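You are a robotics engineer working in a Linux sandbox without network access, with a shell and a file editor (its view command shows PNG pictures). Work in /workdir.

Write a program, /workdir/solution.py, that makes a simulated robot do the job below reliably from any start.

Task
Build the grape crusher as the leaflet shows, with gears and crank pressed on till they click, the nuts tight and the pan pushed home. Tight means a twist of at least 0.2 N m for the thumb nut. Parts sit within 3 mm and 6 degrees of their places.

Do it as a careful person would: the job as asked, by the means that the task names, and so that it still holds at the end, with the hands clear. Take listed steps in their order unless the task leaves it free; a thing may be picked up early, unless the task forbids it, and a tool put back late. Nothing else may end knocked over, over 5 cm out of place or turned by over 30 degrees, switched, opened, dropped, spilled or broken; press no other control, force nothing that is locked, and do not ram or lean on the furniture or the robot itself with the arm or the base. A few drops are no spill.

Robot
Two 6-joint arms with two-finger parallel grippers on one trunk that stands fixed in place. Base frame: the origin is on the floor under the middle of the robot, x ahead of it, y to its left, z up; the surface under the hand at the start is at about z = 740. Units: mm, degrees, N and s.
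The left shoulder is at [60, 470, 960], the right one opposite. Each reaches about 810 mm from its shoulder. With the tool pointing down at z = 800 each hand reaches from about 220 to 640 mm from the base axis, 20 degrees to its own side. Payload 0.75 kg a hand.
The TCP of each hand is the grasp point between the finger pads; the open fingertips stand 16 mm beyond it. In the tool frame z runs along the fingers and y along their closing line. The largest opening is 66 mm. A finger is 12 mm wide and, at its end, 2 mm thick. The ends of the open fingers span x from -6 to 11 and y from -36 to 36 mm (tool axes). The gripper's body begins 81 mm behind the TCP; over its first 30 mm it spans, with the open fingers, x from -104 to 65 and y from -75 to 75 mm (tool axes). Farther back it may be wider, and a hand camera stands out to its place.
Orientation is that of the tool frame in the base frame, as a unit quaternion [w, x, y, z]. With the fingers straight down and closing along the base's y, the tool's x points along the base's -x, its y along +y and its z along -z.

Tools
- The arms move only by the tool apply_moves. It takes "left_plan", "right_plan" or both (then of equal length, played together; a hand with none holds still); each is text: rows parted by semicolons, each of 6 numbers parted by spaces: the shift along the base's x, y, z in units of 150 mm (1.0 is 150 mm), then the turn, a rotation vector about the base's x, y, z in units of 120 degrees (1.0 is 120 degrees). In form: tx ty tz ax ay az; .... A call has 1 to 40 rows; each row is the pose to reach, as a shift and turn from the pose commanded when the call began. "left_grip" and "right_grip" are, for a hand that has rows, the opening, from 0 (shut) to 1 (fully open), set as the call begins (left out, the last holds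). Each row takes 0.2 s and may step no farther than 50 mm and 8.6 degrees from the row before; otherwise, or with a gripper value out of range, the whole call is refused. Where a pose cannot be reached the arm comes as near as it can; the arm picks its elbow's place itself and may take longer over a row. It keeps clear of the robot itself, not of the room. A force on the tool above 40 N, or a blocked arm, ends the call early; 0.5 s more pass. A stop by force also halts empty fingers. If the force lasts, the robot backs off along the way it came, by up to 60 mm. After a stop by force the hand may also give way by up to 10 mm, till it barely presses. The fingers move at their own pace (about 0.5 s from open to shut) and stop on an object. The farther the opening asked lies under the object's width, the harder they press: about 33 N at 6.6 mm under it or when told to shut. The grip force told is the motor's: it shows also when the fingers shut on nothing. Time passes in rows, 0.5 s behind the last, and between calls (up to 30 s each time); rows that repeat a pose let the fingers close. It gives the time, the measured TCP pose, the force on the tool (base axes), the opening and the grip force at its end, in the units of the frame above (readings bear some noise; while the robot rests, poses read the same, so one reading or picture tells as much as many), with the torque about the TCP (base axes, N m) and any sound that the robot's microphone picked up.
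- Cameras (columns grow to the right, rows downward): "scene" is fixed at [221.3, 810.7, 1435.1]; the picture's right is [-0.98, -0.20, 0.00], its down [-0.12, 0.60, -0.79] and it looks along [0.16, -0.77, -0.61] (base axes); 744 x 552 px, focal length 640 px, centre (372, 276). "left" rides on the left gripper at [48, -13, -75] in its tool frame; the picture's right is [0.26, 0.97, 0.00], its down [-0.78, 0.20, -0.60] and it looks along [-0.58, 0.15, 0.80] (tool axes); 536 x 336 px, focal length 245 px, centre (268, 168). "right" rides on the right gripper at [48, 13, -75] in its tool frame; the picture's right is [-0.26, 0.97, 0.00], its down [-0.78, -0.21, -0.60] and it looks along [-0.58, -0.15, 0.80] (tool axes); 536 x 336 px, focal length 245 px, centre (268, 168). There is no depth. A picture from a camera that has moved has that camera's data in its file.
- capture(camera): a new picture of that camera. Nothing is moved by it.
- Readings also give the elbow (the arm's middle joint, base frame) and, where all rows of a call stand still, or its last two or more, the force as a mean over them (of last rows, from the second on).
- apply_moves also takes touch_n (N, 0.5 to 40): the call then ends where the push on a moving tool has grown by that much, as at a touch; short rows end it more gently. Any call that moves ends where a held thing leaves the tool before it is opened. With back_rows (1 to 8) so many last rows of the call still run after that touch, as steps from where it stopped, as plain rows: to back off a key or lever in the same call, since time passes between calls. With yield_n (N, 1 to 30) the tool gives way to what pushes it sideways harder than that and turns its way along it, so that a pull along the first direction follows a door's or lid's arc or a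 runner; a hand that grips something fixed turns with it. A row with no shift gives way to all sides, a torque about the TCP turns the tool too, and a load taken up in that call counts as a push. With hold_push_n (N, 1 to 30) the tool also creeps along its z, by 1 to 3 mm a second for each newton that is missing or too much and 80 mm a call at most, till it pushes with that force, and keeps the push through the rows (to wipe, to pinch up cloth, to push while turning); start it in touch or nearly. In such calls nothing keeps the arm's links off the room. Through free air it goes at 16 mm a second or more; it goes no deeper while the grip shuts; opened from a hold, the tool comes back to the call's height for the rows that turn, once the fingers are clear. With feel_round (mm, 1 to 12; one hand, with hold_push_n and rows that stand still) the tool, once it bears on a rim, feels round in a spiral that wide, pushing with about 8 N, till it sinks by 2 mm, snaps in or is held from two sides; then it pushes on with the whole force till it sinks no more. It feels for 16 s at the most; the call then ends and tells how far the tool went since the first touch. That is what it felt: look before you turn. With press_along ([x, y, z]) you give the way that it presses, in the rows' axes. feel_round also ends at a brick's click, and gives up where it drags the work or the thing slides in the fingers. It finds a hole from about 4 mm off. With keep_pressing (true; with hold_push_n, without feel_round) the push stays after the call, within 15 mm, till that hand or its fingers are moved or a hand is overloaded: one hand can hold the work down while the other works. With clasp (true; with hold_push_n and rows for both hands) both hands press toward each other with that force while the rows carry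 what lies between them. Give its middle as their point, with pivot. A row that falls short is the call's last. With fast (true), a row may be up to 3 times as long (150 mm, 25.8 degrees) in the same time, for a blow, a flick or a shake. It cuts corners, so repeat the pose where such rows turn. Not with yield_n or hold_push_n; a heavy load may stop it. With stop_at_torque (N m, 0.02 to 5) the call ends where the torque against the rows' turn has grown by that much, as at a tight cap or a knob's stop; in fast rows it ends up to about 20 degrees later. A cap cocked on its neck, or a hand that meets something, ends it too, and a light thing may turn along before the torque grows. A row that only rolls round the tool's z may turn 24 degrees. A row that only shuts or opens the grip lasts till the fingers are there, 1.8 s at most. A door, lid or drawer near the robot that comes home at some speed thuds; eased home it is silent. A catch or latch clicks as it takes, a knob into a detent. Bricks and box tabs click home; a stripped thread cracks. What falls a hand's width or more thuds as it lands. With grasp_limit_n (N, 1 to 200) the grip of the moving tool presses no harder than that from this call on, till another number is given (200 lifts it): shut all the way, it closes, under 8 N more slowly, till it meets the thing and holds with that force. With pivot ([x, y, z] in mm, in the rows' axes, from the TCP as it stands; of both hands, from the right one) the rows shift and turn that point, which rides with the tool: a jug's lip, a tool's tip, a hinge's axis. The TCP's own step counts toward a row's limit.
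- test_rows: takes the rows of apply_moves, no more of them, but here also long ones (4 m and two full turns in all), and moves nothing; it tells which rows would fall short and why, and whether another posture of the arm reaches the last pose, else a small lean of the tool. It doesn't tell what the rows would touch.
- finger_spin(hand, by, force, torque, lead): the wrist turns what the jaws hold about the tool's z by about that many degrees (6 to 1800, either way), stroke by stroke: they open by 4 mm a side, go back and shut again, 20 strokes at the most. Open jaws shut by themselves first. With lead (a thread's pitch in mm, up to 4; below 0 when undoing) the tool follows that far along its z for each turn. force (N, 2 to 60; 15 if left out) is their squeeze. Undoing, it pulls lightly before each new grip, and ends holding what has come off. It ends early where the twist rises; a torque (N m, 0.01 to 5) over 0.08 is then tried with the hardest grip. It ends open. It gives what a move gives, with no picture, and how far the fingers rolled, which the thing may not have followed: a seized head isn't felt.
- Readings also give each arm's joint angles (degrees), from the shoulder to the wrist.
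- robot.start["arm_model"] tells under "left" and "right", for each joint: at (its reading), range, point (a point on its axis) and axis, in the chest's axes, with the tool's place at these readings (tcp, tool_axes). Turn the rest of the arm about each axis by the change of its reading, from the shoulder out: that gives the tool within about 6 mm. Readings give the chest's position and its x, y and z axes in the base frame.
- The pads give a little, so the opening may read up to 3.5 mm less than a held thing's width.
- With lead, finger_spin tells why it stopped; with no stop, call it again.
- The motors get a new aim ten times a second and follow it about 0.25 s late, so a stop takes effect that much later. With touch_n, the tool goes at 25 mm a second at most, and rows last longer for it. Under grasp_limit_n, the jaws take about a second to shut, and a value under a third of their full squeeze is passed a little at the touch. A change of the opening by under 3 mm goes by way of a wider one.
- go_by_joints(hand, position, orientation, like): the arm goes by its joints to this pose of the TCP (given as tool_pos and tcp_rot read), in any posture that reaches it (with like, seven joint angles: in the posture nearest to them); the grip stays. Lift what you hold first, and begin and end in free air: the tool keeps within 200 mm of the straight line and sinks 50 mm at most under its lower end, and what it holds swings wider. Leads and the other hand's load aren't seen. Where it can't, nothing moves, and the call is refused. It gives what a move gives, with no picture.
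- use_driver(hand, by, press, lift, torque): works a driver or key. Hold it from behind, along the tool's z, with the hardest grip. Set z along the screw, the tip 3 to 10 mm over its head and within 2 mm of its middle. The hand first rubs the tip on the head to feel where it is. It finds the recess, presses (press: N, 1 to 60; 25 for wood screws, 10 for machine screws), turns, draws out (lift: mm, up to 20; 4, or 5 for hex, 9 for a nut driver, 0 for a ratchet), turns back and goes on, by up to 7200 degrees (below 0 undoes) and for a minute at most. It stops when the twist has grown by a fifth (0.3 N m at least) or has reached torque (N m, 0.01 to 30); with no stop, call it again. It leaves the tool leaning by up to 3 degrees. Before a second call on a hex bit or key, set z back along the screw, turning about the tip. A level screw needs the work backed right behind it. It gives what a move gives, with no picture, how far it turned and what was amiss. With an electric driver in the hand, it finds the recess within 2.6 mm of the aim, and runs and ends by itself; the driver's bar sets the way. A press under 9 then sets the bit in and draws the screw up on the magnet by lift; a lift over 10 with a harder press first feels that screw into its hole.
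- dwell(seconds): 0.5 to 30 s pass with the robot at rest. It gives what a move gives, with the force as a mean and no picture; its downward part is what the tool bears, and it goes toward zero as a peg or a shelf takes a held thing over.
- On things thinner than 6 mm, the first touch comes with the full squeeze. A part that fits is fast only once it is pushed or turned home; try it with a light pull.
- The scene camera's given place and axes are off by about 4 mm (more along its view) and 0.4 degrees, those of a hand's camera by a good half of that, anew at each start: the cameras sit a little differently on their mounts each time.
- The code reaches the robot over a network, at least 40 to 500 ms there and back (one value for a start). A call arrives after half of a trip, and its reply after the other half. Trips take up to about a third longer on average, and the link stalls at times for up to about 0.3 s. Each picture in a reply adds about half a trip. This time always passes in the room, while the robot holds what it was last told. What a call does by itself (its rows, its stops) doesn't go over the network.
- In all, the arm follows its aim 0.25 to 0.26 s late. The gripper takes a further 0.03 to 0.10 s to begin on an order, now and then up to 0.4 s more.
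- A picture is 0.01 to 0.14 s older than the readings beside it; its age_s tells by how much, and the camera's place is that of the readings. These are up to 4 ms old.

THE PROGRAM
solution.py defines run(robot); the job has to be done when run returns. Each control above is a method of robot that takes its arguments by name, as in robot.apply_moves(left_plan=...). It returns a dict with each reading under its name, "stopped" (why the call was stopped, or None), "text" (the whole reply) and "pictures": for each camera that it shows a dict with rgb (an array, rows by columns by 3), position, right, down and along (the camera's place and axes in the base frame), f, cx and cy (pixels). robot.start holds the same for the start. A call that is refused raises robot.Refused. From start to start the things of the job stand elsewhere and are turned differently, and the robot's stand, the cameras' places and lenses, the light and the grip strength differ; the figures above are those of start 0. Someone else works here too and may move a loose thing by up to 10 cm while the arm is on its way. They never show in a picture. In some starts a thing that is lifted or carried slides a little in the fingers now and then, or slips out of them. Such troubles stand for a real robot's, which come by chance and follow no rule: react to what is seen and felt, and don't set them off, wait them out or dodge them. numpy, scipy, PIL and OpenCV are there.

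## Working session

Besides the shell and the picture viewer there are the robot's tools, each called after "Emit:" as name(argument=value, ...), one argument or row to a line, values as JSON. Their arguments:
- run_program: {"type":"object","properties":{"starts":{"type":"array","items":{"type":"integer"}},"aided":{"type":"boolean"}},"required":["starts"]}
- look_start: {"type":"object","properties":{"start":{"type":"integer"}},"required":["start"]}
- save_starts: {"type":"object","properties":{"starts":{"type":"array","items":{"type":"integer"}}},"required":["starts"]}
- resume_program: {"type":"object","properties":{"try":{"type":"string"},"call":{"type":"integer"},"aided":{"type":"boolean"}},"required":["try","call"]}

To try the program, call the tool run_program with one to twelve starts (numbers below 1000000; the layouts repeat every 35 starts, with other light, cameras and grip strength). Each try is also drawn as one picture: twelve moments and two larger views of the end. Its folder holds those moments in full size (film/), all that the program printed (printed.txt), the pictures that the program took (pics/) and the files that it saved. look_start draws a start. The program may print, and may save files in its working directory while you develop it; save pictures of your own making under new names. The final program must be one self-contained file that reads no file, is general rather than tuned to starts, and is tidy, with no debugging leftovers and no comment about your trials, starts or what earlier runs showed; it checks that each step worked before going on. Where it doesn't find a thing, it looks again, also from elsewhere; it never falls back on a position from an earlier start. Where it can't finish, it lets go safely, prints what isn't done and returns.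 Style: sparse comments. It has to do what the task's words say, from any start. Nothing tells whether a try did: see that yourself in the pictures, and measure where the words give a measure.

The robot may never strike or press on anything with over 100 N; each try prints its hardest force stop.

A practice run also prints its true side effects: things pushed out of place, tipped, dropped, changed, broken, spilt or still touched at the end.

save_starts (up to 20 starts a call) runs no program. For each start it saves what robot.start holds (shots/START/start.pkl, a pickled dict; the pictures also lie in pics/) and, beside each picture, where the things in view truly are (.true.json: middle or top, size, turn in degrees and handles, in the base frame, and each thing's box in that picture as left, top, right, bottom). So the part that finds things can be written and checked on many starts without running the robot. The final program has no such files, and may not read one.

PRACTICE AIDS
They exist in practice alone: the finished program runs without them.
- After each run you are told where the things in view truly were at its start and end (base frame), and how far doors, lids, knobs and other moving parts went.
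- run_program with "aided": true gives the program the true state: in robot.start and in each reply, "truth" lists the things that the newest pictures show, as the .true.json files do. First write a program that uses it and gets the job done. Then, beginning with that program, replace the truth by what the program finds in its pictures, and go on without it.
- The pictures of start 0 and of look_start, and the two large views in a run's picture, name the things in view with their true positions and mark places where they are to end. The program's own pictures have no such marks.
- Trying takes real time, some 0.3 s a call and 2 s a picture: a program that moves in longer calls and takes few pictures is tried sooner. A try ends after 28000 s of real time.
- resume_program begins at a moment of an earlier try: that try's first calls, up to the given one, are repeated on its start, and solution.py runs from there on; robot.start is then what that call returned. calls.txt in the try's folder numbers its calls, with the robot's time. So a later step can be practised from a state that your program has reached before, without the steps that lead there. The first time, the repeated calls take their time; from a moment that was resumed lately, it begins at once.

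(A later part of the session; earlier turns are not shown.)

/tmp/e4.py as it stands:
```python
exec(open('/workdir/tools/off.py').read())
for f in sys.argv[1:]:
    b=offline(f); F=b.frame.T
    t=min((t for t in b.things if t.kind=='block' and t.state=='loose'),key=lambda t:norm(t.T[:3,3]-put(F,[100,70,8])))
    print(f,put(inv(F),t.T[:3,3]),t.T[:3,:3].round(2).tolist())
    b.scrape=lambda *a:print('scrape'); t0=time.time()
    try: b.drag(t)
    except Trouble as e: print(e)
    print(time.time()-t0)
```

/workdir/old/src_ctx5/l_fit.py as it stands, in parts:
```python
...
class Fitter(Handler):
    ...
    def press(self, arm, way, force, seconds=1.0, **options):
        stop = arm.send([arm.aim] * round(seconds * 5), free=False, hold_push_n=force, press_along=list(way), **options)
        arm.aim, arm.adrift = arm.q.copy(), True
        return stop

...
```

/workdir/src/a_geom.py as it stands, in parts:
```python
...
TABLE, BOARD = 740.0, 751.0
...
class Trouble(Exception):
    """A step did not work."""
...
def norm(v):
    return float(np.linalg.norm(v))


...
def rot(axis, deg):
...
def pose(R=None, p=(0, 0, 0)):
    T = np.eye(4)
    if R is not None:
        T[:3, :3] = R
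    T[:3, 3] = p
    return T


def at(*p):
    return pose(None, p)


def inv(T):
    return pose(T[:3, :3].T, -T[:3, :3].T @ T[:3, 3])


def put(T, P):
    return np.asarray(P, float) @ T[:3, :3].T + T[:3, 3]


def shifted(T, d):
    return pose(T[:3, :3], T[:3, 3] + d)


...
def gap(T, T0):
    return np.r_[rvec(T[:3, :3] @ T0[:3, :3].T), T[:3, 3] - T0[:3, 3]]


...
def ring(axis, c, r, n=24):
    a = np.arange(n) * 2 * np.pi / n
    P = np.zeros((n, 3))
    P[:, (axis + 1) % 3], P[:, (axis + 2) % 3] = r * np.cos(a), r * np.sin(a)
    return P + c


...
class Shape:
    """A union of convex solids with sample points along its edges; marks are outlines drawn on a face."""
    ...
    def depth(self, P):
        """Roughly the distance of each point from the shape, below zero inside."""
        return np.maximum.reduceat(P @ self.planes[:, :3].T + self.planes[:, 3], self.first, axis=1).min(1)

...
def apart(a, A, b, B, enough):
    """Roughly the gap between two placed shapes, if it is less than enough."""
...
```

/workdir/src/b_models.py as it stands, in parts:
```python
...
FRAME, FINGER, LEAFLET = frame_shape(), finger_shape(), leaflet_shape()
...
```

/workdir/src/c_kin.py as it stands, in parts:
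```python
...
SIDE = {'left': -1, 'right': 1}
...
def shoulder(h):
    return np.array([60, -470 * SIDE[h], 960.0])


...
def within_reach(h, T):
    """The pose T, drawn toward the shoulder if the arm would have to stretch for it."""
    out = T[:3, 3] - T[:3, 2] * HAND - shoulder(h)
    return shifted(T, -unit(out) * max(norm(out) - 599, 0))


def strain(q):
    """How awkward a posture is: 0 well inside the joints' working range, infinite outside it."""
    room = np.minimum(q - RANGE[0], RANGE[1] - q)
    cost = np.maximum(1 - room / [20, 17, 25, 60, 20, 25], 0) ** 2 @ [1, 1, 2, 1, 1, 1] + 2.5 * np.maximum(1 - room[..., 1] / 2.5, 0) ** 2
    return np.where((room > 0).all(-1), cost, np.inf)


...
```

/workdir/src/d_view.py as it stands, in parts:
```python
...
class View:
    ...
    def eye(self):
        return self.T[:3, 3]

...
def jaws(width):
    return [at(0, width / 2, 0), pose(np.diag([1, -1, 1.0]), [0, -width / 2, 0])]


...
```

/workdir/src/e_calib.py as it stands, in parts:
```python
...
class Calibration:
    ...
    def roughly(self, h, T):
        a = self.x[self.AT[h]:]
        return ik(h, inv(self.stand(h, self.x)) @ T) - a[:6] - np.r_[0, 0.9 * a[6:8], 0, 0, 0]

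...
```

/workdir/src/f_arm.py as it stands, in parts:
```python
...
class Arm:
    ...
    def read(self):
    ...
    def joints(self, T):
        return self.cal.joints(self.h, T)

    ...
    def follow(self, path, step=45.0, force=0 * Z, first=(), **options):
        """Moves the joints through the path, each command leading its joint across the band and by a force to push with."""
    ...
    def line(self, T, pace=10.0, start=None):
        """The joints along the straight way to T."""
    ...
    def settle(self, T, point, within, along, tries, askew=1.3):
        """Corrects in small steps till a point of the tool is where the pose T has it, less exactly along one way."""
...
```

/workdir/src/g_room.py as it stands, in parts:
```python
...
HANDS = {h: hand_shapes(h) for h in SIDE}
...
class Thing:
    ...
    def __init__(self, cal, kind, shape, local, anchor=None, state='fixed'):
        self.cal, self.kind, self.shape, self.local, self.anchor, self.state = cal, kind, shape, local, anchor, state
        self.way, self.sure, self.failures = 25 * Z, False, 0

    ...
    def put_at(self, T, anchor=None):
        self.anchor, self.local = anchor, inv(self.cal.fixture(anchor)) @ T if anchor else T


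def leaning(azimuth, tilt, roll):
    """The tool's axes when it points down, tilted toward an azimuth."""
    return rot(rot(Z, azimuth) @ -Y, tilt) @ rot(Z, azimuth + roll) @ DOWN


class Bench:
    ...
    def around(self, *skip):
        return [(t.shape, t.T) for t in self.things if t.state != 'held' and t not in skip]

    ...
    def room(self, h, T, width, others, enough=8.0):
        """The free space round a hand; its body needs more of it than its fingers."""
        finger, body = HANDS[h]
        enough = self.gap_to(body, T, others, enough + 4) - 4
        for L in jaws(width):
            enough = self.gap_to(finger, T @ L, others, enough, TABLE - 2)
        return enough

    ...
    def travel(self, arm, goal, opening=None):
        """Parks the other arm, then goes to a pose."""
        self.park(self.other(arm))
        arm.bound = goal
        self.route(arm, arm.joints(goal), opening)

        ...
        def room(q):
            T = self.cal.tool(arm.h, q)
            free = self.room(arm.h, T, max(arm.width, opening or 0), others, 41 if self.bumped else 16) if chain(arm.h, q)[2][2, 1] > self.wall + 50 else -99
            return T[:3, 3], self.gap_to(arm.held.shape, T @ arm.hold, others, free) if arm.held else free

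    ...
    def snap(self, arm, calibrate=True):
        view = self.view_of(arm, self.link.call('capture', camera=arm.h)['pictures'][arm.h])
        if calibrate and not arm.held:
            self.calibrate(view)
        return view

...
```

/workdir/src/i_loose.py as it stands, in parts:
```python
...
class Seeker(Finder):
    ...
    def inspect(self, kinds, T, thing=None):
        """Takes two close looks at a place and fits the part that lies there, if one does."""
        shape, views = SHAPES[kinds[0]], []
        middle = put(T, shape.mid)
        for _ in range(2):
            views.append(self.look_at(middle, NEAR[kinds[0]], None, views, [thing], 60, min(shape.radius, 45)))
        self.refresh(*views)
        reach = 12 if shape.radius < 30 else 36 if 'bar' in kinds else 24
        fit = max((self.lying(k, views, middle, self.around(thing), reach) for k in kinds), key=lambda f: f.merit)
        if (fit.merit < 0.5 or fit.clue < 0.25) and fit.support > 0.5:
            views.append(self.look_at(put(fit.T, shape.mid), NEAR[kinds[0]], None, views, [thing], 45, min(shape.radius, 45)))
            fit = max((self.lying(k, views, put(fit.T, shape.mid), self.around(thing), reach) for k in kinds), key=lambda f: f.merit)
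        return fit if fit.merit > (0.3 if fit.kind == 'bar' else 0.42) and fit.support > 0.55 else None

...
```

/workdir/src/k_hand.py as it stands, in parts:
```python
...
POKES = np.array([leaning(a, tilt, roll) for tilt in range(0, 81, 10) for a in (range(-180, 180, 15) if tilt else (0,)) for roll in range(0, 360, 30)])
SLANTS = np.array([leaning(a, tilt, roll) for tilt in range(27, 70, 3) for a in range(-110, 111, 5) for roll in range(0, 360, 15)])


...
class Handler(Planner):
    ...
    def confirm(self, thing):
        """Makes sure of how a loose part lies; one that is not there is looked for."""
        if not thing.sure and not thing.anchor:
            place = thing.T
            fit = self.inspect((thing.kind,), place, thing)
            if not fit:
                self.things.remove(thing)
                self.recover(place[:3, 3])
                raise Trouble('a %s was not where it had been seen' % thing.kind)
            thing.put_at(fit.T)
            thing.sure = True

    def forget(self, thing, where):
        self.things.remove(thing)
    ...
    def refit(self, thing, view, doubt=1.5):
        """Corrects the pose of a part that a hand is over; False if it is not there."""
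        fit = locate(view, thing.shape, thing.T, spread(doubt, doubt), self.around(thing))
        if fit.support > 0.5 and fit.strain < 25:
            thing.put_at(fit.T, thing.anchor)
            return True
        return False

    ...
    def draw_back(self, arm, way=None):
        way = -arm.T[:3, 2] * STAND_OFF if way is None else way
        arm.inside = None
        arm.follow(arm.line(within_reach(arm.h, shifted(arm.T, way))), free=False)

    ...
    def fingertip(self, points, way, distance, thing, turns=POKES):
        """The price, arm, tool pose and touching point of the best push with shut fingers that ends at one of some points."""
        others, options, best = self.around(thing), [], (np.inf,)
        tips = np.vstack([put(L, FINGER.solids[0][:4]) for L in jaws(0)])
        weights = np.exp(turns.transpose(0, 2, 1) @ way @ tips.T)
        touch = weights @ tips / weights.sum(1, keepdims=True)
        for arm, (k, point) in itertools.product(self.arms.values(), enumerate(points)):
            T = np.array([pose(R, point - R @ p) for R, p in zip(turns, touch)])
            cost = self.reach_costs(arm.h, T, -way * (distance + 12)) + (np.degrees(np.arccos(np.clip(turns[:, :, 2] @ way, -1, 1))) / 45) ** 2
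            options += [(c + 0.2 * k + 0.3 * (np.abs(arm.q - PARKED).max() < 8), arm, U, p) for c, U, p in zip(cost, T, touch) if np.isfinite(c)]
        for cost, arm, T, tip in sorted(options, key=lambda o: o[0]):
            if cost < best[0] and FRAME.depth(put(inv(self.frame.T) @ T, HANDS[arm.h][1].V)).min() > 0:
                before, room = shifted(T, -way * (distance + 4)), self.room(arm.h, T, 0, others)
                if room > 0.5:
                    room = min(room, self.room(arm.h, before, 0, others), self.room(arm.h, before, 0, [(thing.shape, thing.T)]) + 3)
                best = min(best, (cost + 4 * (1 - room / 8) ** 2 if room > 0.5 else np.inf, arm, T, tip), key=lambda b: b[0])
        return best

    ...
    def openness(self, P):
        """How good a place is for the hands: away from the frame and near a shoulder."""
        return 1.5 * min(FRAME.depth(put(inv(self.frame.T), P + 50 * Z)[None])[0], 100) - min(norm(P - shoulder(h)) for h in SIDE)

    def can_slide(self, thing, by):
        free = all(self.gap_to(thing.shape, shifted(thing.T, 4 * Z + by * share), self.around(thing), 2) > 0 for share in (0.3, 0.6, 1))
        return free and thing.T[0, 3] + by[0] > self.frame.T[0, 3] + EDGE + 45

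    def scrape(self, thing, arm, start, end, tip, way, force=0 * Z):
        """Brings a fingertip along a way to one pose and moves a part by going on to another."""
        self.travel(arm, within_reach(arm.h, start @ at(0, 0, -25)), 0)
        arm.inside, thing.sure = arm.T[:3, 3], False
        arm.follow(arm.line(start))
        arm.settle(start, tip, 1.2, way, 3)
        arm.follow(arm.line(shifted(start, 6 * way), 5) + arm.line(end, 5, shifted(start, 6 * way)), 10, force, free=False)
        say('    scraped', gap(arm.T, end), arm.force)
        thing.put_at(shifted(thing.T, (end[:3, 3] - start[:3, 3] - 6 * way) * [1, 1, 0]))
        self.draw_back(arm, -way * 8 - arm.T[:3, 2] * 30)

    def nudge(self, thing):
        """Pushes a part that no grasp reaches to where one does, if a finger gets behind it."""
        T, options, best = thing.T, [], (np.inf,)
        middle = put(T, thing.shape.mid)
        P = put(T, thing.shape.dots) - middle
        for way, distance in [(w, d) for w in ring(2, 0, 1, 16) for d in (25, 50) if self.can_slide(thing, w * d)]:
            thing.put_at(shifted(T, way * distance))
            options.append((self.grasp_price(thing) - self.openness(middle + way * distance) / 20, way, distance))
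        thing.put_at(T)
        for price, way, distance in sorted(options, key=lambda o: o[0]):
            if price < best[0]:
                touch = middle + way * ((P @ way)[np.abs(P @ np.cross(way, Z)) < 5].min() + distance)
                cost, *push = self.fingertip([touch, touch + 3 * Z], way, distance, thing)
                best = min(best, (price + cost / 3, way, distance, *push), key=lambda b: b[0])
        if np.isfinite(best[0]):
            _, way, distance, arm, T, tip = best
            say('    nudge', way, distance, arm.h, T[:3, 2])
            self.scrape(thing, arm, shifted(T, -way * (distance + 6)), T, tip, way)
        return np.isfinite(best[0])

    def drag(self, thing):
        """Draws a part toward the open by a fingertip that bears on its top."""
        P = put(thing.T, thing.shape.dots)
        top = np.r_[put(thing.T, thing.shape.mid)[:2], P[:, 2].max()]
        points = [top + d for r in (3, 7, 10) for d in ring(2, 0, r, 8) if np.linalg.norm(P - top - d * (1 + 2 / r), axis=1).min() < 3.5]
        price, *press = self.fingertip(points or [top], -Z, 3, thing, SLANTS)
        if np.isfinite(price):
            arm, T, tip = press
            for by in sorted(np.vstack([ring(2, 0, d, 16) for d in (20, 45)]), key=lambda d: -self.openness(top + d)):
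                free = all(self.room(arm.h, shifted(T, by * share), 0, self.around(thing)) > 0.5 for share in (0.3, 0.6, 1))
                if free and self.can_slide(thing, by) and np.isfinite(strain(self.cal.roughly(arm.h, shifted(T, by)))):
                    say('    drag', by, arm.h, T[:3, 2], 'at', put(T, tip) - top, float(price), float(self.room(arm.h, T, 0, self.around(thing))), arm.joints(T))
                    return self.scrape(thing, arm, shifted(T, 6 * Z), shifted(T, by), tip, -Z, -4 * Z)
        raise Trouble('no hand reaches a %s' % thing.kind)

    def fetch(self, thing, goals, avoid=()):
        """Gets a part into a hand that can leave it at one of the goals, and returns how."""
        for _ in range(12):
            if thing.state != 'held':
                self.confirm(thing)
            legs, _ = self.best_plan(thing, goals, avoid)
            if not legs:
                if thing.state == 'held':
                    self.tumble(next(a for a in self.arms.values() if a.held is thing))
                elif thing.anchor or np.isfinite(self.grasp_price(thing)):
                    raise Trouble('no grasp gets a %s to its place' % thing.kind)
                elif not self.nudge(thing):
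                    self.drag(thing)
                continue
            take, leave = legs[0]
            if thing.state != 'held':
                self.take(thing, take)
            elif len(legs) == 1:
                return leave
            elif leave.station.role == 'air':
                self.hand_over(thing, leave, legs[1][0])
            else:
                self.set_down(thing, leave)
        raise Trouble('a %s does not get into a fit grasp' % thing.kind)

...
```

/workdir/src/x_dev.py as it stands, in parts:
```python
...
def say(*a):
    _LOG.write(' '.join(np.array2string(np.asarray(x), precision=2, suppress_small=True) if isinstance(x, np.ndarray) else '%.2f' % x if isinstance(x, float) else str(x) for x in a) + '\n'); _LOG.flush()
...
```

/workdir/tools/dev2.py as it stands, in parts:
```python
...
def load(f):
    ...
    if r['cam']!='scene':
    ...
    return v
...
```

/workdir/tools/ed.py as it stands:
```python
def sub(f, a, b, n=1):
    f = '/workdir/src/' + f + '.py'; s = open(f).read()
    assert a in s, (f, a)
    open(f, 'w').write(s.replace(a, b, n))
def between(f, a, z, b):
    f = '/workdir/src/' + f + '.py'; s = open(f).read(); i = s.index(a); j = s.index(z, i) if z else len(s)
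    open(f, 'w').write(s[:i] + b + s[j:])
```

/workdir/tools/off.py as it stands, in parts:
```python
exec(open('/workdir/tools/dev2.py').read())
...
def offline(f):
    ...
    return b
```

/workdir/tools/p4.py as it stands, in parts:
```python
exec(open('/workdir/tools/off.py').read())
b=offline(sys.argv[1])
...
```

```bash
cd /workdir; for s in 83 118 153 97 132 167 64 134 169; do echo "#### $s"; grep -E "inspect|best_plan|drag|scraped|nudge|TROUBLE|CRASH|STOP|checkpoint" runs/043_start$s/log.txt | sed -n '/checkpoint stock/,$p' | cut -c1-170; done
```

```text
#### 83
== checkpoint stock call 48 t 105.50
  inspect ('block',) [618.15  36.86 749.47] -> block [620.11  35.93 747.39] [-0.02 -0.01  1.  ] 0.56 0.81 clue 1.00 
  best_plan block loose [620.11  35.93 747.39] inf [] 
    drag [-17.22  41.57   0.  ] left [ 0.35 -0.61 -0.71] at [-7.  0.  0.] 2.60 5.71 [31.89 64.3  50.56 40.85 31.63 31.94]
    scraped [ 0.18 -0.02 -0.3  -2.7  -2.24  0.26] [ 5.  -5.2  0.3]
  inspect ('block',) [602.89  77.5  747.39] -> block [600.16  76.08 748.15] [ 0.   -0.01  1.  ] 0.63 0.80 clue 1.00 
  best_plan block loose [600.16  76.08 748.15] 12.23 [('start:l/w27/l35/tw12', 'table:l/w27/l36'), ('table:r/w18/l42', 'goal:r/w18/l42')] 
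  best_plan block held [600.35  76.22 748.44] 9.50 [('start:l/w27/l38', 'table:l/w27/l37'), ('table:r/w18/l42', 'goal:r/w18/l42')] 
  best_plan block loose [345.24  66.76 748.74] 5.14 [('start:r/w18/l42', 'goal:r/w18/l42')] 
  best_plan block held [344.48  67.24 748.74] 3.87 [('start:r/w18/l43', 'goal:r/w18/l42')] 
== checkpoint block1 call 101 t 249.30
#### 118
== checkpoint stock call 57 t 143.30
  inspect ('block',) [620.29  37.77 747.11] -> block [621.17  37.37 746.99] [-0.03 -0.01  1.  ] 0.50 0.77 clue 1.00 
  best_plan block loose [621.17  37.37 746.99] inf [] 
    drag [-17.22  41.57   0.  ] left [ 0.3  -0.64 -0.71] at [-7.  0.  0.] 2.61 6.30 [30.73 66.42 46.04 42.32 37.19 27.15]
    scraped [ 0.05  0.35 -0.11 -3.14 -2.71 -0.33] [ 4.8 -4.5 -0.9]
  inspect ('block',) [603.95  78.94 746.99] -> block [601.38  76.47 746.96] [-0.01 -0.    1.  ] 0.53 0.76 clue 1.00 
  best_plan block loose [601.38  76.47 746.96] 13.33 [('start:l/w27/l36/tw24', 'table:l/w27/l36'), ('table:r/w18/l42', 'goal:r/w18/l42')] (3.4s cpu-wall)
TROUBLE block1 the fingers did not close on a block as they should
  inspect ('block',) [601.65  76.93 748.84] -> block [599.38  74.56 746.89] [-0.02 -0.02  1.  ] 0.52 0.74 clue 1.00 
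  best_plan block loose [599.38  74.56 746.89] 13.63 [('start:l/w27/l36/tw12', 'table:l/w27/l36'), ('table:r/w18/l42', 'goal:r/w18/l42')] 
  best_plan block held [599.84  74.99 748.11] 10.00 [('start:l/w27/l39', 'table:l/w27/l37'), ('table:r/w18/l42', 'goal:r/w18/l42')] 
  best_plan block loose [348.86  66.2  748.89] 5.13 [('start:r/w18/l43', 'goal:r/w18/l42')] 
  best_plan block held [348.2   66.45 748.2 ] 4.15 [('start:r/w18/l43', 'goal:r/w18/l42')] 
TROUBLE block1 a pose is out of reach
  best_plan block held [348.2   66.45 748.2 ] 8.00 [('start:r/w18/l43', 'goal:r/w18/l42')] 
TROUBLE block1 a pose is out of reach
  best_plan block held [348.2   66.45 748.2 ] 11.02 [('start:r/w18/l43', 'goal:r/w18/l42')] 
== checkpoint block1 call 147 t 320.90
#### 153
== checkpoint stock call 58 t 136.20
  inspect ('block',) [621.29  36.16 746.96] -> block [620.38  36.94 747.78] [-0.01 -0.    1.  ] 0.51 0.79 clue 1.00 
  best_plan block loose [620.38  36.94 747.78] inf [] (5.5s cpu-wall)
    drag [-17.22  41.57   0.  ] left [ 0.35 -0.61 -0.71] at [-7.  0.  0.] 2.51 5.98 [31.83 64.25 50.77 41.23 31.57 31.18]
    scraped [-0.17  0.36 -0.15 -3.57 -3.57  0.27] [ 4.7 -4.4  1.3]
  inspect ('block',) [603.16  78.51 747.78] -> block [600.13  76.86 748.14] [ 0.   -0.01  1.  ] 0.62 0.79 clue 1.00 
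  best_plan block loose [600.13  76.86 748.14] 11.57 [('start:l/w27/l36/tw12', 'table:l/w27/l36'), ('table:r/w18/l42', 'goal:r/w18/l42')] 
  best_plan block held [600.53  77.28 748.63] 9.35 [('start:l/w27/l36', 'table:l/w27/l35'), ('table:r/w18/l42', 'goal:r/w18/l42')] 
  best_plan block loose [345.37  69.18 748.5 ] 5.23 [('start:r/w18/l42', 'goal:r/w18/l42')] 
  best_plan block held [345.24  69.51 748.6 ] 3.78 [('start:r/w18/l44', 'goal:r/w18/l42')] 
== checkpoint block1 call 111 t 242.10
#### 97
== checkpoint stock call 53 t 123.00
  inspect ('block',) [632.09  59.71 746.41] -> block [631.2   61.93 747.74] [-0.01  0.02  1.  ] 0.59 0.83 clue 1.00 
  best_plan block loose [631.2   61.93 747.74] inf [] 
    drag [17.22 41.57  0.  ] left [ 0.28 -0.61 -0.74] at [7.07 7.07 0.  ] 7.33 1.56 [27.01 68.76 39.76 39.1  43.33 92.27]
    scraped [ 0.74  0.58 -0.23 -1.84  3.27 -5.43] [ 4.  -1.3 -0.1]
  inspect ('block',) [648.42 103.51 747.74] -> block [647.27  84.02 747.83] [-0.01 -0.    1.  ] 0.59 0.84 clue 1.00 
  best_plan block loose [647.27  84.02 747.83] 26.09 [('start:l/w27/l50', 'table:l/w27/l50'), ('table:l/w27/l42', 'goal:l/w27/l42')] (5.9s cpu-wall)
  best_plan block held [647.19  84.3  748.19] 17.36 [('start:l/w27/l51', 'table:l/w27/l39'), ('table:l/w27/l30', 'goal:l/w27/l59')] (6.2s cpu-wall)
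  best_plan block loose [411.47 160.31 749.4 ] 11.98 [('start:l/w27/l29', 'goal:l/w27/l59')] (4.9s cpu-wall)
  best_plan block held [410.89 159.7  748.56] 8.84 [('start:l/w27/l30', 'goal:l/w27/l60')] 
== checkpoint block1 call 116 t 283.80
#### 132
== checkpoint stock call 62 t 161.20
  inspect ('block',) [630.46  59.72 747.35] -> block [630.14  60.55 748.62] [-0.01  0.    1.  ] 0.55 0.79 clue 1.00 
  best_plan block loose [630.14  60.55 748.62] inf [] 
    drag [14.14 14.14  0.  ] left [ 0.24 -0.66 -0.71] at [ 0. 10.  0.] 6.17 1.58 [25.57 67.24 44.01 47.88 43.91 95.02]
    scraped [  0.8    1.28  -0.16  -6.1    3.44 -14.48] [-6.7  2.3  2. ]
  inspect ('block',) [644.28  74.69 748.62] -> block [631.63  60.69 747.92] [-0.01  0.01  1.  ] 0.62 0.81 clue 1.00 
  best_plan block loose [631.63  60.69 747.92] inf [] 
    drag [17.22 41.57  0.  ] left [ 0.3  -0.64 -0.71] at [ 7. -0.  0.] 5.85 1.73 [27.07 68.43 41.64 44.22 40.51 87.88]
    scraped [ 0.35  0.76 -0.68 -4.41 -1.44 -6.06] [ 5.7 -2.6 -0.7]
  inspect ('block',) [648.85 102.26 747.92] -> block [650.32  97.28 747.1 ] [-0.01  0.01  1.  ] 0.61 0.83 clue 1.00 
  best_plan block loose [650.32  97.28 747.1 ] 22.13 [('start:l/w27/l48', 'table:l/w27/l48'), ('table:l/w27/l42', 'goal:l/w27/l42')] (5.9s cpu-wall)
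  best_plan block held [649.91  98.23 747.6 ] 8.39 [('start:l/w27/l48', 'goal:l/w27/l47')] 
== checkpoint block1 call 119 t 288.10
#### 167
== checkpoint stock call 58 t 157.10
  inspect ('block',) [630.01  62.78 747.37] -> block [630.31  62.34 746.76] [-0.01  0.01  1.  ] 0.62 0.82 clue 1.00 
  best_plan block loose [630.31  62.34 746.76] inf [] 
    drag [17.22 41.57  0.  ] left [ 0.28 -0.61 -0.74] at [7.07 7.07 0.  ] 6.27 2.29 [26.98 68.39 40.24 39.22 43.17 92.11]
    scraped [  0.96   1.14  -0.3   -6.24   0.92 -13.82] [ 7.2 -3.6 -3.5]
  inspect ('block',) [647.53 103.91 746.76] -> 
TROUBLE block1 a block was not where it had been seen
  inspect ('block',) [367.9  246.32 760.5 ] -> block [367.97 247.06 759.19] [ 0.   -0.01  1.  ] 0.72 0.85 clue 1.00 
  best_plan block loose [367.97 247.06 759.19] 10.02 [('start:l/w27/l48', 'goal:l/w27/l48')] 
  best_plan block held [367.75 246.53 759.75] 8.58 [('start:l/w27/l48', 'goal:l/w27/l48')] 
== checkpoint block1 call 97 t 257.00
#### 64
== checkpoint stock call 39 t 67.80
  inspect ('block',) [625.14 -16.28 748.31] -> block [625.61 -16.94 747.78] [-0.   -0.01  1.  ] 0.60 0.83 clue 1.00 
  best_plan block loose [625.61 -16.94 747.78] inf [] (4.5s cpu-wall)
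    drag [17.22 41.57  0.  ] left [ 0.45 -0.64 -0.63] at [-7.07  7.07  0.  ] 9.03 2.91 [36.88 69.46 43.39 39.1  23.56 69.79]
    scraped [ 0.45  0.89 -0.42 -5.3  -1.25 -8.47] [ 5.2 -5.6 -1.6]
  inspect ('block',) [642.83  24.63 747.78] -> 
TROUBLE block1 a block was not where it had been seen
  inspect ('block',) [419.84  40.64 747.95] -> block [420.51  40.86 747.76] [-0.  0.  1.] 0.68 0.86 clue 1.00 
  best_plan block loose [420.51  40.86 747.76] 2.86 [('start:r/w18/l35', 'goal:r/w18/l36')] 
  best_plan block held [419.76  40.31 748.22] 1.49 [('start:r/w18/l34', 'goal:r/w18/l34')] 
== checkpoint block1 call 88 t 180.90
#### 134
== checkpoint stock call 47 t 111.10
  inspect ('block',) [626.76 -19.89 747.5 ] -> block [626.41 -19.81 747.57] [-0.01 -0.02  1.  ] 0.56 0.78 clue 1.00 
  best_plan block loose [626.41 -19.81 747.57] inf [] (4.3s cpu-wall)
    drag [17.22 41.57  0.  ] left [ 0.45 -0.64 -0.63] at [-7.07  7.07  0.  ] 9.26 2.80 [36.91 69.62 43.02 38.36 23.72 70.47]
    scraped [ 0.49  0.98 -0.3  -6.92 -2.73 -8.73] [ 6.1 -5.6 -2.2]
  inspect ('block',) [643.63  21.76 747.57] -> 
TROUBLE block1 a block was not where it had been seen
  inspect ('block',) [421.18  38.34 748.69] -> block [421.35  38.97 748.5 ] [0. 0. 1.] 0.61 0.79 clue 1.00 
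  best_plan block loose [421.35  38.97 748.5 ] 2.65 [('start:r/w18/l35', 'goal:r/w18/l36')] 
  best_plan block held [420.63  37.71 748.64] 1.44 [('start:r/w18/l35', 'goal:r/w18/l35')] 
== checkpoint block1 call 90 t 209.60
#### 169
== checkpoint stock call 41 t 81.60
  inspect ('block',) [625.35 -18.08 747.73] -> block [625.45 -18.18 747.62] [-0.01 -0.01  1.  ] 0.65 0.84 clue 1.00 
  best_plan block loose [625.45 -18.18 747.62] inf [] 
    drag [17.22 41.57  0.  ] left [ 0.45 -0.64 -0.63] at [-7.07  7.07  0.  ] 8.85 3.00 [36.82 69.51 43.35 39.17 23.54 69.68]
    scraped [ 0.19  0.85 -0.79 -7.34 -4.12 -8.02] [ 5.8 -5.8 -2.5]
  inspect ('block',) [642.67  23.39 747.62] -> 
TROUBLE block1 a block was not where it had been seen
  inspect ('block',) [419.66  39.34 746.98] -> block [420.44  39.92 747.39] [ 0.01 -0.01  1.  ] 0.68 0.81 clue 1.00 
  best_plan block loose [420.44  39.92 747.39] 3.58 [('start:r/w18/l36', 'goal:r/w18/l36')] 
  best_plan block held [419.98  38.78 748.04] 1.46 [('start:r/w18/l34', 'goal:r/w18/l35')] 
== checkpoint block1 call 88 t 208.50
```

```bash
cd /workdir; sed -n 1,62p src/c_kin.py; grep -n "def joints" -B2 -A22 src/e_calib.py; grep -E -B12 "TROUBLE block1 a pose" runs/043_start118/log.txt | cut -c1-160 | head -40
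```

```text
# ---------------------------------------------------------------- the arms' geometry

SIDE = {'left': -1, 'right': 1}
RANGE = np.array([[-100, -90, 24, -145, 10, -168], [110, 69.7, 168, 145, 119, 168.0]])
DOWN = np.diag([-1.0, 1.0, -1.0])
STIFFNESS = np.array([1.15, 3.5, 2.8, 1.1, 1.2, 0.38])  # N m a degree
TIP = np.array([2.5, 0, 16.0])
UPPER, FORE, HAND = np.array([59.6, 0, 299.9]), 300.0, 199.7


def shoulder(h):
    return np.array([60, -470 * SIDE[h], 960.0])


def chain(h, q):
    """The tool's pose, and each joint's axis and a point on it."""
    s = SIDE[h]
    A = rot(Z, s * q[0]) @ rot(Y, q[1])
    B = A @ rot(Y, q[2])
    C = B @ rot(Z, s * q[3])
    R = C @ rot(Y, q[4]) @ rot(Z, s * q[5])
    base = shoulder(h)
    elbow = base + A @ UPPER
    wrist = elbow + B[:, 2] * FORE
    axes = np.array([s * Z, A[:, 1], A[:, 1], s * B[:, 2], C[:, 1], s * R[:, 2]])
    return pose(R, wrist + R[:, 2] * HAND), axes, np.array([base, base, elbow, wrist, wrist, wrist])


def fk(h, q):
    return chain(h, q)[0]


def jacobian(h, q):
    T, axes, points = chain(h, q)
    return np.hstack([axes, np.cross(axes, T[:3, 3] - points) * math.pi / 180]).T


def ik(h, T):
    """The joint angles for the poses T with the elbow up and the wrist unflipped; NaN where they are out of reach."""
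    s, R = SIDE[h], T[..., :3, :3]
    x, y, z = np.moveaxis(T[..., :3, 3] - R[..., 2] * HAND - shoulder(h), -1, 0)
    upper, kink = norm(UPPER), math.atan2(UPPER[0], UPPER[2])
    d = np.sqrt(x * x + y * y + z * z)
    d = np.where((d > 130) & (d < upper + FORE - 0.3), d, np.nan)
    q0 = np.arctan2(y, x)
    q1 = np.arctan2(np.hypot(x, y), z) - np.arccos((upper ** 2 + d * d - FORE ** 2) / (2 * upper * d)) - kink
    q2 = math.pi + kink - np.arccos((upper ** 2 + FORE ** 2 - d * d) / (2 * upper * FORE))
    c0, s0, c, n = (f(a)[..., None] for a in (q0, q1 + q2) for f in (np.cos, np.sin))
    out, side = c0 * R[..., 0, :] + s0 * R[..., 1, :], c0 * R[..., 1, :] - s0 * R[..., 0, :]
    up, along = c * out - n * R[..., 2, :], n * out + c * R[..., 2, :]
    q3, q4, q5 = np.arctan2(side[..., 2], up[..., 2]), np.arccos(np.clip(along[..., 2], -1, 1)), np.arctan2(along[..., 1], -along[..., 0])
    return np.degrees(np.stack([s * q0, q1, q2, s * q3, q4, s * q5], -1))


def within_reach(h, T):
    """The pose T, drawn toward the shoulder if the arm would have to stretch for it."""
    out = T[:3, 3] - T[:3, 2] * HAND - shoulder(h)
    return shifted(T, -unit(out) * max(norm(out) - 599, 0))


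48-        return ik(h, inv(self.stand(h, self.x)) @ T) - a[:6] - np.r_[0, 0.9 * a[6:8], 0, 0, 0]
49-
50:    def joints(self, h, T):
51-        """The readings at which the tool truly is at T."""
52-        q = ik(h, inv(self.stand(h, self.x)) @ T)
53-        if not np.isfinite(q).all():
54-            raise Trouble('a pose is out of reach')
55-        return q - self.offsets(h, q - self.offsets(h, q, self.x), self.x)
56-
57-    def mount(self, h, x=None):
58-        d = (self.x if x is None else x)[self.AT[h] + 16:self.AT[h] + 22]
59-        return self.base[h] @ pose(rmat(d[:3]), d[3:])
60-
61-    def camera(self, h, q, x=None):
62-        return self.tool(h, q, x) @ self.mount(h, x)
63-
64-    def fixture(self, name, x=None):
65-        d = (self.x if x is None else x)[self.AT[name]:]
66-        return moved(self.base[name], np.array([0, 0, d[2], d[0], d[1], 0]))
67-
68-    def relative(self, camera, q, name, x):
69-        if name == 'fingers':
70-            return inv(self.mount(camera, x))
71-        return inv(self.camera(camera, q, x)) @ self.fixture(name, x)
72-
  best_plan block loose [348.86  66.2  748.89] 5.13 [('start:r/w18/l43', 'goal:r/w18/l42')] 
  view 34 right t 260.60 call 103
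  close_on block width 17.50 of 18 miss [ 1.07 -1.3  -0.03] 
  view 35 right t 268.40 call 109
  best_plan block held [348.2   66.45 748.2 ] 4.15 [('start:r/w18/l43', 'goal:r/w18/l42')] 
  view 36 right t 273.60 call 111
  view 37 right t 275.30 call 113
    frame [-0.01 -0.19 -0.13  0.48  0.39  2.19]
    peck from [-0.48  1.11  0.22  0.59  0.12 14.83] aside [-0.  0. -0.]
  view 38 right t 285.00 call 121
    frame [ 0.24 -0.07 -0.07  1.12  1.89  1.83]
    peck to [ 1.64 -0.18 18.42] left 18.42 seen [-0.63  0.34  0.13  0.89 -1.19 18.99] [4.4 2.6 0.1] T[52, 23, 126] y90 t1
TROUBLE block1 a pose is out of reach
  view 39 right t 288.40 call 124
  regain done t 290.00 
  best_plan block held [348.2   66.45 748.2 ] 8.00 [('start:r/w18/l43', 'goal:r/w18/l42')] 
  view 40 right t 292.80 call 127
    frame [ 0.13 -0.12 -0.09  0.74  1.48  1.71]
  view 41 right t 294.20 call 129
    frame [ 0.26 -0.12 -0.05  0.63  1.33  2.3 ]
TROUBLE block1 a pose is out of reach
```

```bash
cd /workdir; python - <<'E'
exec(open('/workdir/tools/ed.py').read())
between('k_hand',"    def scrape(self","    def nudge(self",'''    def scrape(self, thing, arm, start, end, tip, way, force=0 * Z):
        """Brings a fingertip from one pose along a way to a part, and moves the part by going on to another pose."""
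        self.travel(arm, within_reach(arm.h, start @ at(0, 0, -25)), 0)
        before = thing.T
        self.refit(thing, self.snap(arm))
        start, end = (shifted(T, (thing.T - before)[:3, 3]) for T in (start, end))
        touch, arm.inside, thing.sure = shifted(start, 6 * way), arm.T[:3, 3], False
        arm.follow(arm.line(start))
        arm.settle(start, tip, 1.2, way, 3)
        by = (end - touch)[:3, 3]
        thing.put_at(shifted(thing.T, 0.6 * by))
        thing.leeway = 0.5 * norm(by)
        arm.follow(arm.line(touch, 5) + arm.line(end, 5, touch), 10, force, free=False)
        say('    scraped', gap(arm.T, end), arm.force, (thing.T - before)[:3, 3] - 0.6 * by)
        self.draw_back(arm, 12 * Z - way * 8 - arm.T[:3, 2] * 20)

''')
between('k_hand',"    def drag(self","    def fetch(self",'''    def drag(self, thing):
        """Draws a part toward the open by a fingertip that bears on its top, where it is least likely to tip the part."""
        P, sides, options = put(thing.T, thing.shape.dots), ring(2, 0, 1, 16), []
        top = np.r_[put(thing.T, thing.shape.mid)[:2], P[:, 2].max()]
        for point in [top] + [top + d * r for r in (5, 9) for d in sides[::2] if np.linalg.norm(P - top - d * (r + 2), axis=1).min() < 4]:
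            price, *press = self.fingertip([point], -Z, 3, thing, SLANTS)
            for way, distance in itertools.product(sides, (15, 45)) if press else ():
                footing = (((P - point) @ sides.T).max(0) - 0.5 * np.ptp(P[:, 2]) * sides @ way).min()
                if way @ (shoulder(press[0].h) - top) > 0:
                    options.append((price / 2 - min(footing, 2) - self.openness(top + way * distance) / 10, way * distance, *press))
        for price, by, arm, T, tip in sorted(options, key=lambda o: o[0]):
            free = all(self.room(arm.h, shifted(T, by * share), 0, self.around(thing)) > 0.5 for share in (0.3, 0.6, 1))
            if free and self.can_slide(thing, by) and np.isfinite(strain(self.cal.roughly(arm.h, shifted(T, by)))):
                say('    drag', by, arm.h, T[:3, 2], 'at', put(T, tip) - top, float(price), float(self.room(arm.h, T, 0, self.around(thing))), arm.joints(T))
                return self.scrape(thing, arm, shifted(T, 6 * Z), shifted(T, by), tip, -Z, -4 * Z)
        raise Trouble('no hand reaches a %s' % thing.kind)

''')
sub('k_hand',"""            thing.put_at(fit.T)
            thing.sure = True

    def forget""","""            thing.put_at(fit.T)
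            thing.sure, thing.leeway = True, 0

    def forget""")
sub('g_room',"self.way, self.sure, self.failures = 25 * Z, False, 0","self.way, self.sure, self.leeway, self.failures = 25 * Z, False, 0, 0")
sub('i_loose',"reach = 12 if shape.radius < 30 else 36 if 'bar' in kinds else 24","reach = max(12 if shape.radius < 30 else 36 if 'bar' in kinds else 24, thing.leeway + 6 if thing else 0)")
E
python /tmp/e4.py runs/043_start83/ck_stock.pkl runs/043_start97/ck_stock.pkl runs/043_start167/ck_stock.pkl runs/043_start64/ck_stock.pkl runs/043_start134/ck_stock.pkl runs/043_start134/ck_block1.pkl runs/043_start167/ck_block1.pkl
```

```text
runs/043_start83/ck_stock.pkl [90.89 92.37  9.47] [[0.02, -0.99, -0.14], [1.0, 0.01, 0.06], [-0.06, -0.14, 0.99]]
    drag [-17.22  41.57   0.  ] left [ 0.37 -0.64 -0.67] at [ 3.54 -3.54  0.  ] 62.72209192838653 6.30266843952532 [31.3  65.09 49.47 46.11 30.71 27.1 ]
scrape
2.713594675064087
runs/043_start97/ck_stock.pkl [100.31  59.85   6.41] [[-0.47, -0.88, 0.02], [0.88, -0.47, 0.03], [-0.02, 0.03, 1.0]]
    drag [17.22 41.57  0.  ] left [ 0.22 -0.81 -0.54] at [-9. -0.  0.] 69.01284185485642 0.8123515376081016 [ 24.19  69.34  46.11  69.83  44.96 -92.68]
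scrape
9.20087194442749
runs/043_start167/ck_stock.pkl [100.28  60.97   7.37] [[-0.48, -0.87, -0.01], [0.87, -0.48, 0.01], [-0.01, 0.0, 1.0]]
    drag [17.22 41.57  0.  ] left [ 0.3  -0.64 -0.71] at [9. 0. 0.] 65.858994363239 2.3004478588161774 [27.   68.59 41.29 44.08 40.74 87.88]
scrape
11.60857081413269
runs/043_start64/ck_stock.pkl [94.7  82.83  8.31] [[0.17, -0.98, -0.03], [0.98, 0.17, 0.01], [-0.0, -0.03, 1.0]]
    drag [17.22 41.57  0.  ] left [ 0.45 -0.64 -0.63] at [-6.36  6.36  0.  ] 74.51765570554088 2.831846048540328 [36.83 69.41 43.37 39.01 23.55 69.82]
scrape
3.671203851699829
runs/043_start134/ck_stock.pkl [95.11 82.56  7.5 ] [[0.14, -0.99, -0.03], [0.99, 0.14, 0.03], [-0.02, -0.03, 1.0]]
no hand reaches a block
3.216507911682129
runs/043_start134/ck_block1.pkl [89.61 86.66  8.9 ] [[0.05, -1.0, -0.03], [1.0, 0.05, 0.01], [-0.01, -0.04, 1.0]]
    drag [-17.22  41.57   0.  ] left [ 0.45 -0.64 -0.63] at [-9.  0.  0.] 70.29899629977267 1.1901613176602748 [36.9  68.96 43.98 38.76 23.49 25.03]
scrape
4.47978138923645
runs/043_start167/ck_block1.pkl [110.17  73.47  11.2 ] [[0.28, -0.94, 0.21], [-0.94, -0.32, -0.15], [0.2, -0.16, -0.97]]
    drag [17.22 41.57  0.  ] left [ 0.3  -0.64 -0.71] at [ 3.54 -3.54  0.  ] 61.958738031364895 6.659572672097909 [26.04 67.75 41.58 44.15 41.73 87.47]
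scrape
4.877063989639282
```

```bash
cd /workdir; cat > /tmp/e5.py <<'E'
exec(open('/workdir/tools/off.py').read())
b=offline('runs/043_start134/ck_stock.pkl'); F=b.frame.T; h='left'
t=min((t for t in b.things if t.kind=='block' and t.state=='loose'),key=lambda t:norm(t.T[:3,3]-put(F,[100,70,8])))
RS=np.array([leaning(a,tl,r) for tl in range(30,80,2) for a in range(-80,-20,3) for r in range(0,360,10)])
tips=np.vstack([put(L,FINGER.solids[0][:4]) for L in jaws(0)])
low=tips[(RS[:,2]@tips.T).argmin(1)]
finger,body=HANDS[h]
parts=[Shape([s],5) for s in body.solids]
for d in ((0,0),(-5,0),(-9,0),(0,5),(-6,6),(0,-5),(-9,-4),(-12,0)):
    P=np.r_[t.T[:2,3]+d,755.5]
    T=np.tile(np.eye(4),(len(RS),1,1)); T[:,:3,:3]=RS; T[:,:3,3]=P-np.einsum('nij,nj->ni',RS,low)
    q=b.cal.roughly(h,T); c=strain(q); idx=np.where(np.isfinite(c))[0]; idx=idx[(T[idx,2,:3]@body.V.T+T[idx,2,3:]).min(1)>TABLE]
    dd=np.array([FRAME.depth(put(inv(F)@T[i],body.V)).min() for i in idx]); idx=idx[dd>-2]
    others=[(FRAME,F)]
    r=np.array([b.room(h,T[i],0,others,8) for i in idx])
    for k in np.argsort(-r)[:2]:
        i=idx[k]; print(d,'room %.1f'%r[k],RS[i][:,2],q[i],[round(float(apart(p,T[i],FRAME,F,30)),1) for p in parts],[round(float(apart(finger,T[i]@L,FRAME,F,30)),1) for L in jaws(0)],'low %.0f'%(put(T[i],body.V)[:,2].min()-740))
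E
python /tmp/e5.py; python - <<'E'
import pickle,glob
s=pickle.load(open(sorted(glob.glob('/workdir/shots/*/start.pkl'))[0],'rb'))
print([ (j['range']) for j in s['arm_model']['left']['joints']] if 'joints' in s['arm_model']['left'] else s['arm_model']['left'])
E
```

```text
(0, 0) room -3.8 [ 0.57 -0.68 -0.47] [  38.19   69.69   48.85   89.22   11.41 -126.53] [5.6, 16.1, 30.0, 6.4, 30.0] [10.7, -3.8] low 10
(0, 0) room -4.4 [ 0.57 -0.68 -0.47] [  38.32   69.62   49.13   90.43   11.3  -137.69] [12.6, 16.7, 30.0, -0.2, 30.0] [6.9, -4.1] low 9
(-5, 0) room -1.0 [ 0.57 -0.61 -0.56] [38.51 69.13 46.92 39.45 11.95 34.58] [4.8, 22.0, 30.0, 30.0, 3.0] [8.7, 2.6] low 4
(-5, 0) room -1.3 [ 0.54 -0.72 -0.44] [  37.16   69.44   50.71  102.02   15.54 -121.21] [2.7, 24.1, 30.0, 20.9, 30.0] [13.0, 0.0] low 6
(-9, 0) room 0.8 [ 0.5  -0.75 -0.44] [  36.4    69.43   50.76   98.16   18.75 -109.16] [4.8, 24.8, 30.0, 24.4, 30.0] [10.8, 1.2] low 6
(-9, 0) room 0.6 [ 0.51 -0.76 -0.41] [  36.26   69.62   51.8   107.61   19.92 -108.57] [4.7, 23.7, 30.0, 30.0, 30.0] [10.1, 3.2] low 5
(0, 5) room 2.6 [ 0.53 -0.71 -0.47] [  36.69   69.56   49.06   87.73   15.36 -117.2 ] [10.7, 25.6, 30.0, 18.0, 30.0] [16.6, 2.6] low 10
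(0, 5) room 2.5 [ 0.52 -0.69 -0.5 ] [  36.8    69.66   47.45   73.79   15.53 -103.26] [9.5, 23.5, 30.0, 15.8, 30.0] [17.4, 2.5] low 14
(-6, 6) room 5.7 [ 0.51 -0.76 -0.41] [ 35.3   69.62  51.92 106.73  20.74 -88.17] [9.7, 30.0, 30.0, 30.0, 30.0] [10.8, 7.5] low 10
(-6, 6) room 4.9 [ 0.49 -0.73 -0.47] [ 35.85  69.06  50.1   88.13  18.71 -99.54] [8.9, 25.4, 30.0, 25.0, 30.0] [12.5, 5.7] low 10
(-9, -4) room -1.5 [ 0.53 -0.64 -0.56] [38.16 69.54 46.04 46.77 14.36 25.62] [2.7, 21.1, 30.0, 30.0, 3.1] [6.1, -0.1] low 4
(-9, -4) room -2.1 [ 0.53 -0.64 -0.56] [38.11 69.5  46.39 47.83 14.19 34.51] [7.2, 22.7, 30.0, 30.0, 1.9] [5.5, 2.2] low 4
(-12, 0) room 3.7 [ 0.49 -0.65 -0.59] [37.2  69.23 45.65 46.06 18.64 34.17] [9.8, 25.1, 30.0, 30.0, 7.7] [6.9, 4.7] low 8
(-12, 0) room 1.5 [ 0.51 -0.76 -0.41] [ 36.16  69.29  52.65 108.89  20.17 -89.99] [7.4, 30.0, 30.0, 30.0, 30.0] [8.1, 1.5] low 10
{'at': [59.71, 9.1, 0.0, 77.18, 0.08, 94.95, 59.44], 'range': [[-175.0, 175.0], [-104.0, 70.0], [0.0, 0.0], [2.0, 178.0], [-175.0, 175.0], [-105.0, 126.0], [-175.0, 175.0]], 'point': [[60.0, 470.0, -48.0], [60.0, 470.0, 0.0], [60.0, 470.0, 0.0], [113.6, 378.2, 286.8], [214.3, 205.9, 299.8], [264.6, 119.7, 306.3], [263.3, 121.6, 201.5]], 'axis': [[0.0, 0.0, -1.0], [0.8635, 0.5044, 0.0], [0.0, 0.0, 0.0], [0.8635, 0.5044, 0.0], [-0.5033, 0.8617, -0.0649], [0.8635, 0.5043, -0.0014], [0.012, -0.0178, 0.9998]], 'slides': [False, False, False, False, False, False, False], 'tcp': [262.3, 123.3, 106.6], 'tool_axes': [[-0.9999, 0.004, 0.0113], [0.0042, 0.9998, 0.0177], [-0.0112, 0.0178, -0.9998]]}
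```

```bash
cd /workdir; python - <<'E'
exec(open('/workdir/tools/ed.py').read())
sub('k_hand',"""SLANTS = np.array([leaning(a, tilt, roll) for tilt in range(27, 70, 3) for a in range(-110, 111, 5) for roll in range(0, 360, 15)])
""","""SLANTS = np.array([leaning(a, tilt, roll) for tilt in range(30, 69, 2) for a in range(-45, 46, 3) for roll in range(0, 360, 12)])
""")
sub('k_hand',"""            T = np.array([pose(R, point - R @ p) for R, p in zip(turns, touch)])
""","""            T = np.tile(np.eye(4), (len(turns), 1, 1))
            T[:, :3, :3], T[:, :3, 3] = turns, point - np.einsum('nij,nj->ni', turns, touch)
""")
between('k_hand',"    def drag(self","        for price, by, arm, T, tip in sorted",'''    def drag(self, thing):
        """Draws a part toward the open by a fingertip that bears on its top, where it is least likely to tip the part."""
        P, sides, options = put(thing.T, thing.shape.dots), ring(2, 0, 1, 16), []
        top = np.r_[put(thing.T, thing.shape.mid)[:2], P[:, 2].max()]
        outward = min((top - shoulder(h) for h in SIDE), key=norm)
        turns = rot(Z, math.degrees(math.atan2(outward[1], outward[0]))) @ SLANTS
        for point in [top] + [top + d * r for r in (4.5, 8, 11.5) for d in sides[::2]]:
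            rim = ((P - point) @ sides.T).max(0)
            price, *press = self.fingertip([point], -Z, 3, thing, turns) if rim.min() > 1.5 else (np.inf,)
            for way, distance in itertools.product(sides[sides @ outward < 0], (15, 45)) if press else ():
                footing = (rim - 0.5 * np.ptp(P[:, 2]) * sides @ way).min()
                options.append((price / 2 - min(footing, 2) - self.openness(top + way * distance) / 10, way * distance, *press))
''')
E
python /tmp/e4.py runs/043_start83/ck_stock.pkl runs/043_start97/ck_stock.pkl runs/043_start167/ck_stock.pkl runs/043_start64/ck_stock.pkl runs/043_start134/ck_stock.pkl runs/043_start169/ck_stock.pkl runs/043_start134/ck_block1.pkl 
```

```text
runs/043_start83/ck_stock.pkl [90.89 92.37  9.47] [[0.02, -0.99, -0.14], [1.0, 0.01, 0.06], [-0.06, -0.14, 0.99]]
    drag [-17.22  41.57   0.  ] left [ 0.31 -0.65 -0.69] at [-3.18 -3.18  0.  ] 62.57529974840892 7.39988728418367 [30.9  65.69 47.1  43.9  36.23 32.07]
scrape
13.57607889175415
runs/043_start97/ck_stock.pkl [100.31  59.85   6.41] [[-0.47, -0.88, 0.02], [0.88, -0.47, 0.03], [-0.02, 0.03, 1.0]]
    drag [ 0. 45.  0.] left [ 0.33 -0.64 -0.69] at [11.5  0.   0. ] 67.08327358537755 1.2759998438141409 [27.41 69.12 41.1  44.2  38.28 83.55]
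scrape
51.58187747001648
runs/043_start167/ck_stock.pkl [100.28  60.97   7.37] [[-0.48, -0.87, -0.01], [0.87, -0.48, 0.01], [-0.01, 0.0, 1.0]]
    drag [17.22 41.57  0.  ] left [ 0.25 -0.65 -0.72] at [3.18 3.18 0.  ] 65.07632440796864 0.8750209789900225 [26.44 68.76 40.41 44.05 44.29 91.29]
scrape
59.691466331481934
runs/043_start64/ck_stock.pkl [94.7  82.83  8.31] [[0.17, -0.98, -0.03], [0.98, 0.17, 0.01], [-0.0, -0.03, 1.0]]
no hand reaches a block
9.027592182159424
runs/043_start134/ck_stock.pkl [95.11 82.56  7.5 ] [[0.14, -0.99, -0.03], [0.99, 0.14, 0.03], [-0.02, -0.03, 1.0]]
no hand reaches a block
9.349804162979126
runs/043_start169/ck_stock.pkl [95.01 82.44  7.73] [[0.15, -0.99, -0.02], [0.99, 0.15, 0.03], [-0.02, -0.03, 1.0]]
no hand reaches a block
9.92407751083374
runs/043_start134/ck_block1.pkl [89.61 86.66  8.9 ] [[0.05, -1.0, -0.03], [1.0, 0.05, 0.01], [-0.01, -0.04, 1.0]]
no hand reaches a block
13.331969261169434
```

```bash
cd /workdir; cat > /tmp/e6.py <<'E'
exec(open('/workdir/tools/off.py').read())
b=offline('runs/043_start134/ck_stock.pkl'); F=b.frame.T; h='left'
RS=np.array([leaning(a,tl,r) for tl in range(36,80,2) for a in range(-80,-20,3) for r in range(0,360,10)])
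tips=np.vstack([put(L,FINGER.solids[0][:4]) for L in jaws(0)])
low=tips[(RS[:,2]@tips.T).argmin(1)]
finger,body=HANDS[h]
V=np.vstack([body.V]+[put(L,finger.dots[::12]) for L in jaws(0)])
def best(P):
    T=np.tile(np.eye(4),(len(RS),1,1)); T[:,:3,:3]=RS; T[:,:3,3]=P-np.einsum('nij,nj->ni',RS,low)
    q=b.cal.roughly(h,T); c=strain(q); idx=np.where(np.isfinite(c))[0]; idx=idx[(T[idx,2,:3]@body.V.T+T[idx,2,3:]).min(1)>TABLE+4]
    if not len(idx): return -99
    U=inv(F)@T[idx]; Q=np.einsum('nij,mj->nmi',U[:,:3,:3],V)+U[:,None,:3,3]
    dd=FRAME.depth(Q.reshape(-1,3)).reshape(len(idx),-1).min(1); idx=idx[np.argsort(-dd)[:25]]
    return max(b.room(h,T[i],0,[(FRAME,F)],12) for i in idx)
print(F[:3,3])
for z in (755.5,748):
  print('    ',' '.join('%4d'%x for x in range(75,146,7)))
  for y in range(105,69,-7): print('%4d'%y,' '.join('%4.0f'%best(put(F,[x,y,z-740])) for x in range(75,146,7)))
E
time python /tmp/e6.py
```

```text
[ 531.14 -101.87  740.  ]
       75   82   89   96  103  110  117  124  131  138  145
 105    7   10   12   12   12   11  -99  -99  -99  -99  -99
  98    7    9   12   10   10  -99  -99  -99  -99  -99  -99
  91    7    8    9    6   -0  -99  -99  -99  -99  -99  -99
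  84    4    4    2   -1  -99  -99  -99  -99  -99  -99  -99
  77   -2    0   -7  -99  -99  -99  -99  -99  -99  -99  -99
  70   -7   -6  -99  -99  -99  -99  -99  -99  -99  -99  -99
       75   82   89   96  103  110  117  124  131  138  145
 105    7    9    9    9    9  -99  -99  -99  -99  -99  -99
  98    3    7    9    7   -7  -99  -99  -99  -99  -99  -99
  91    3    5    3    2  -99  -99  -99  -99  -99  -99  -99
  84    1    0   -4  -99  -99  -99  -99  -99  -99  -99  -99
  77   -5   -6  -99  -99  -99  -99  -99  -99  -99  -99  -99
  70   -7  -99  -99  -99  -99  -99  -99  -99  -99  -99  -99
real	0m9.327s
user	0m12.534s
sys	0m2.371s
```

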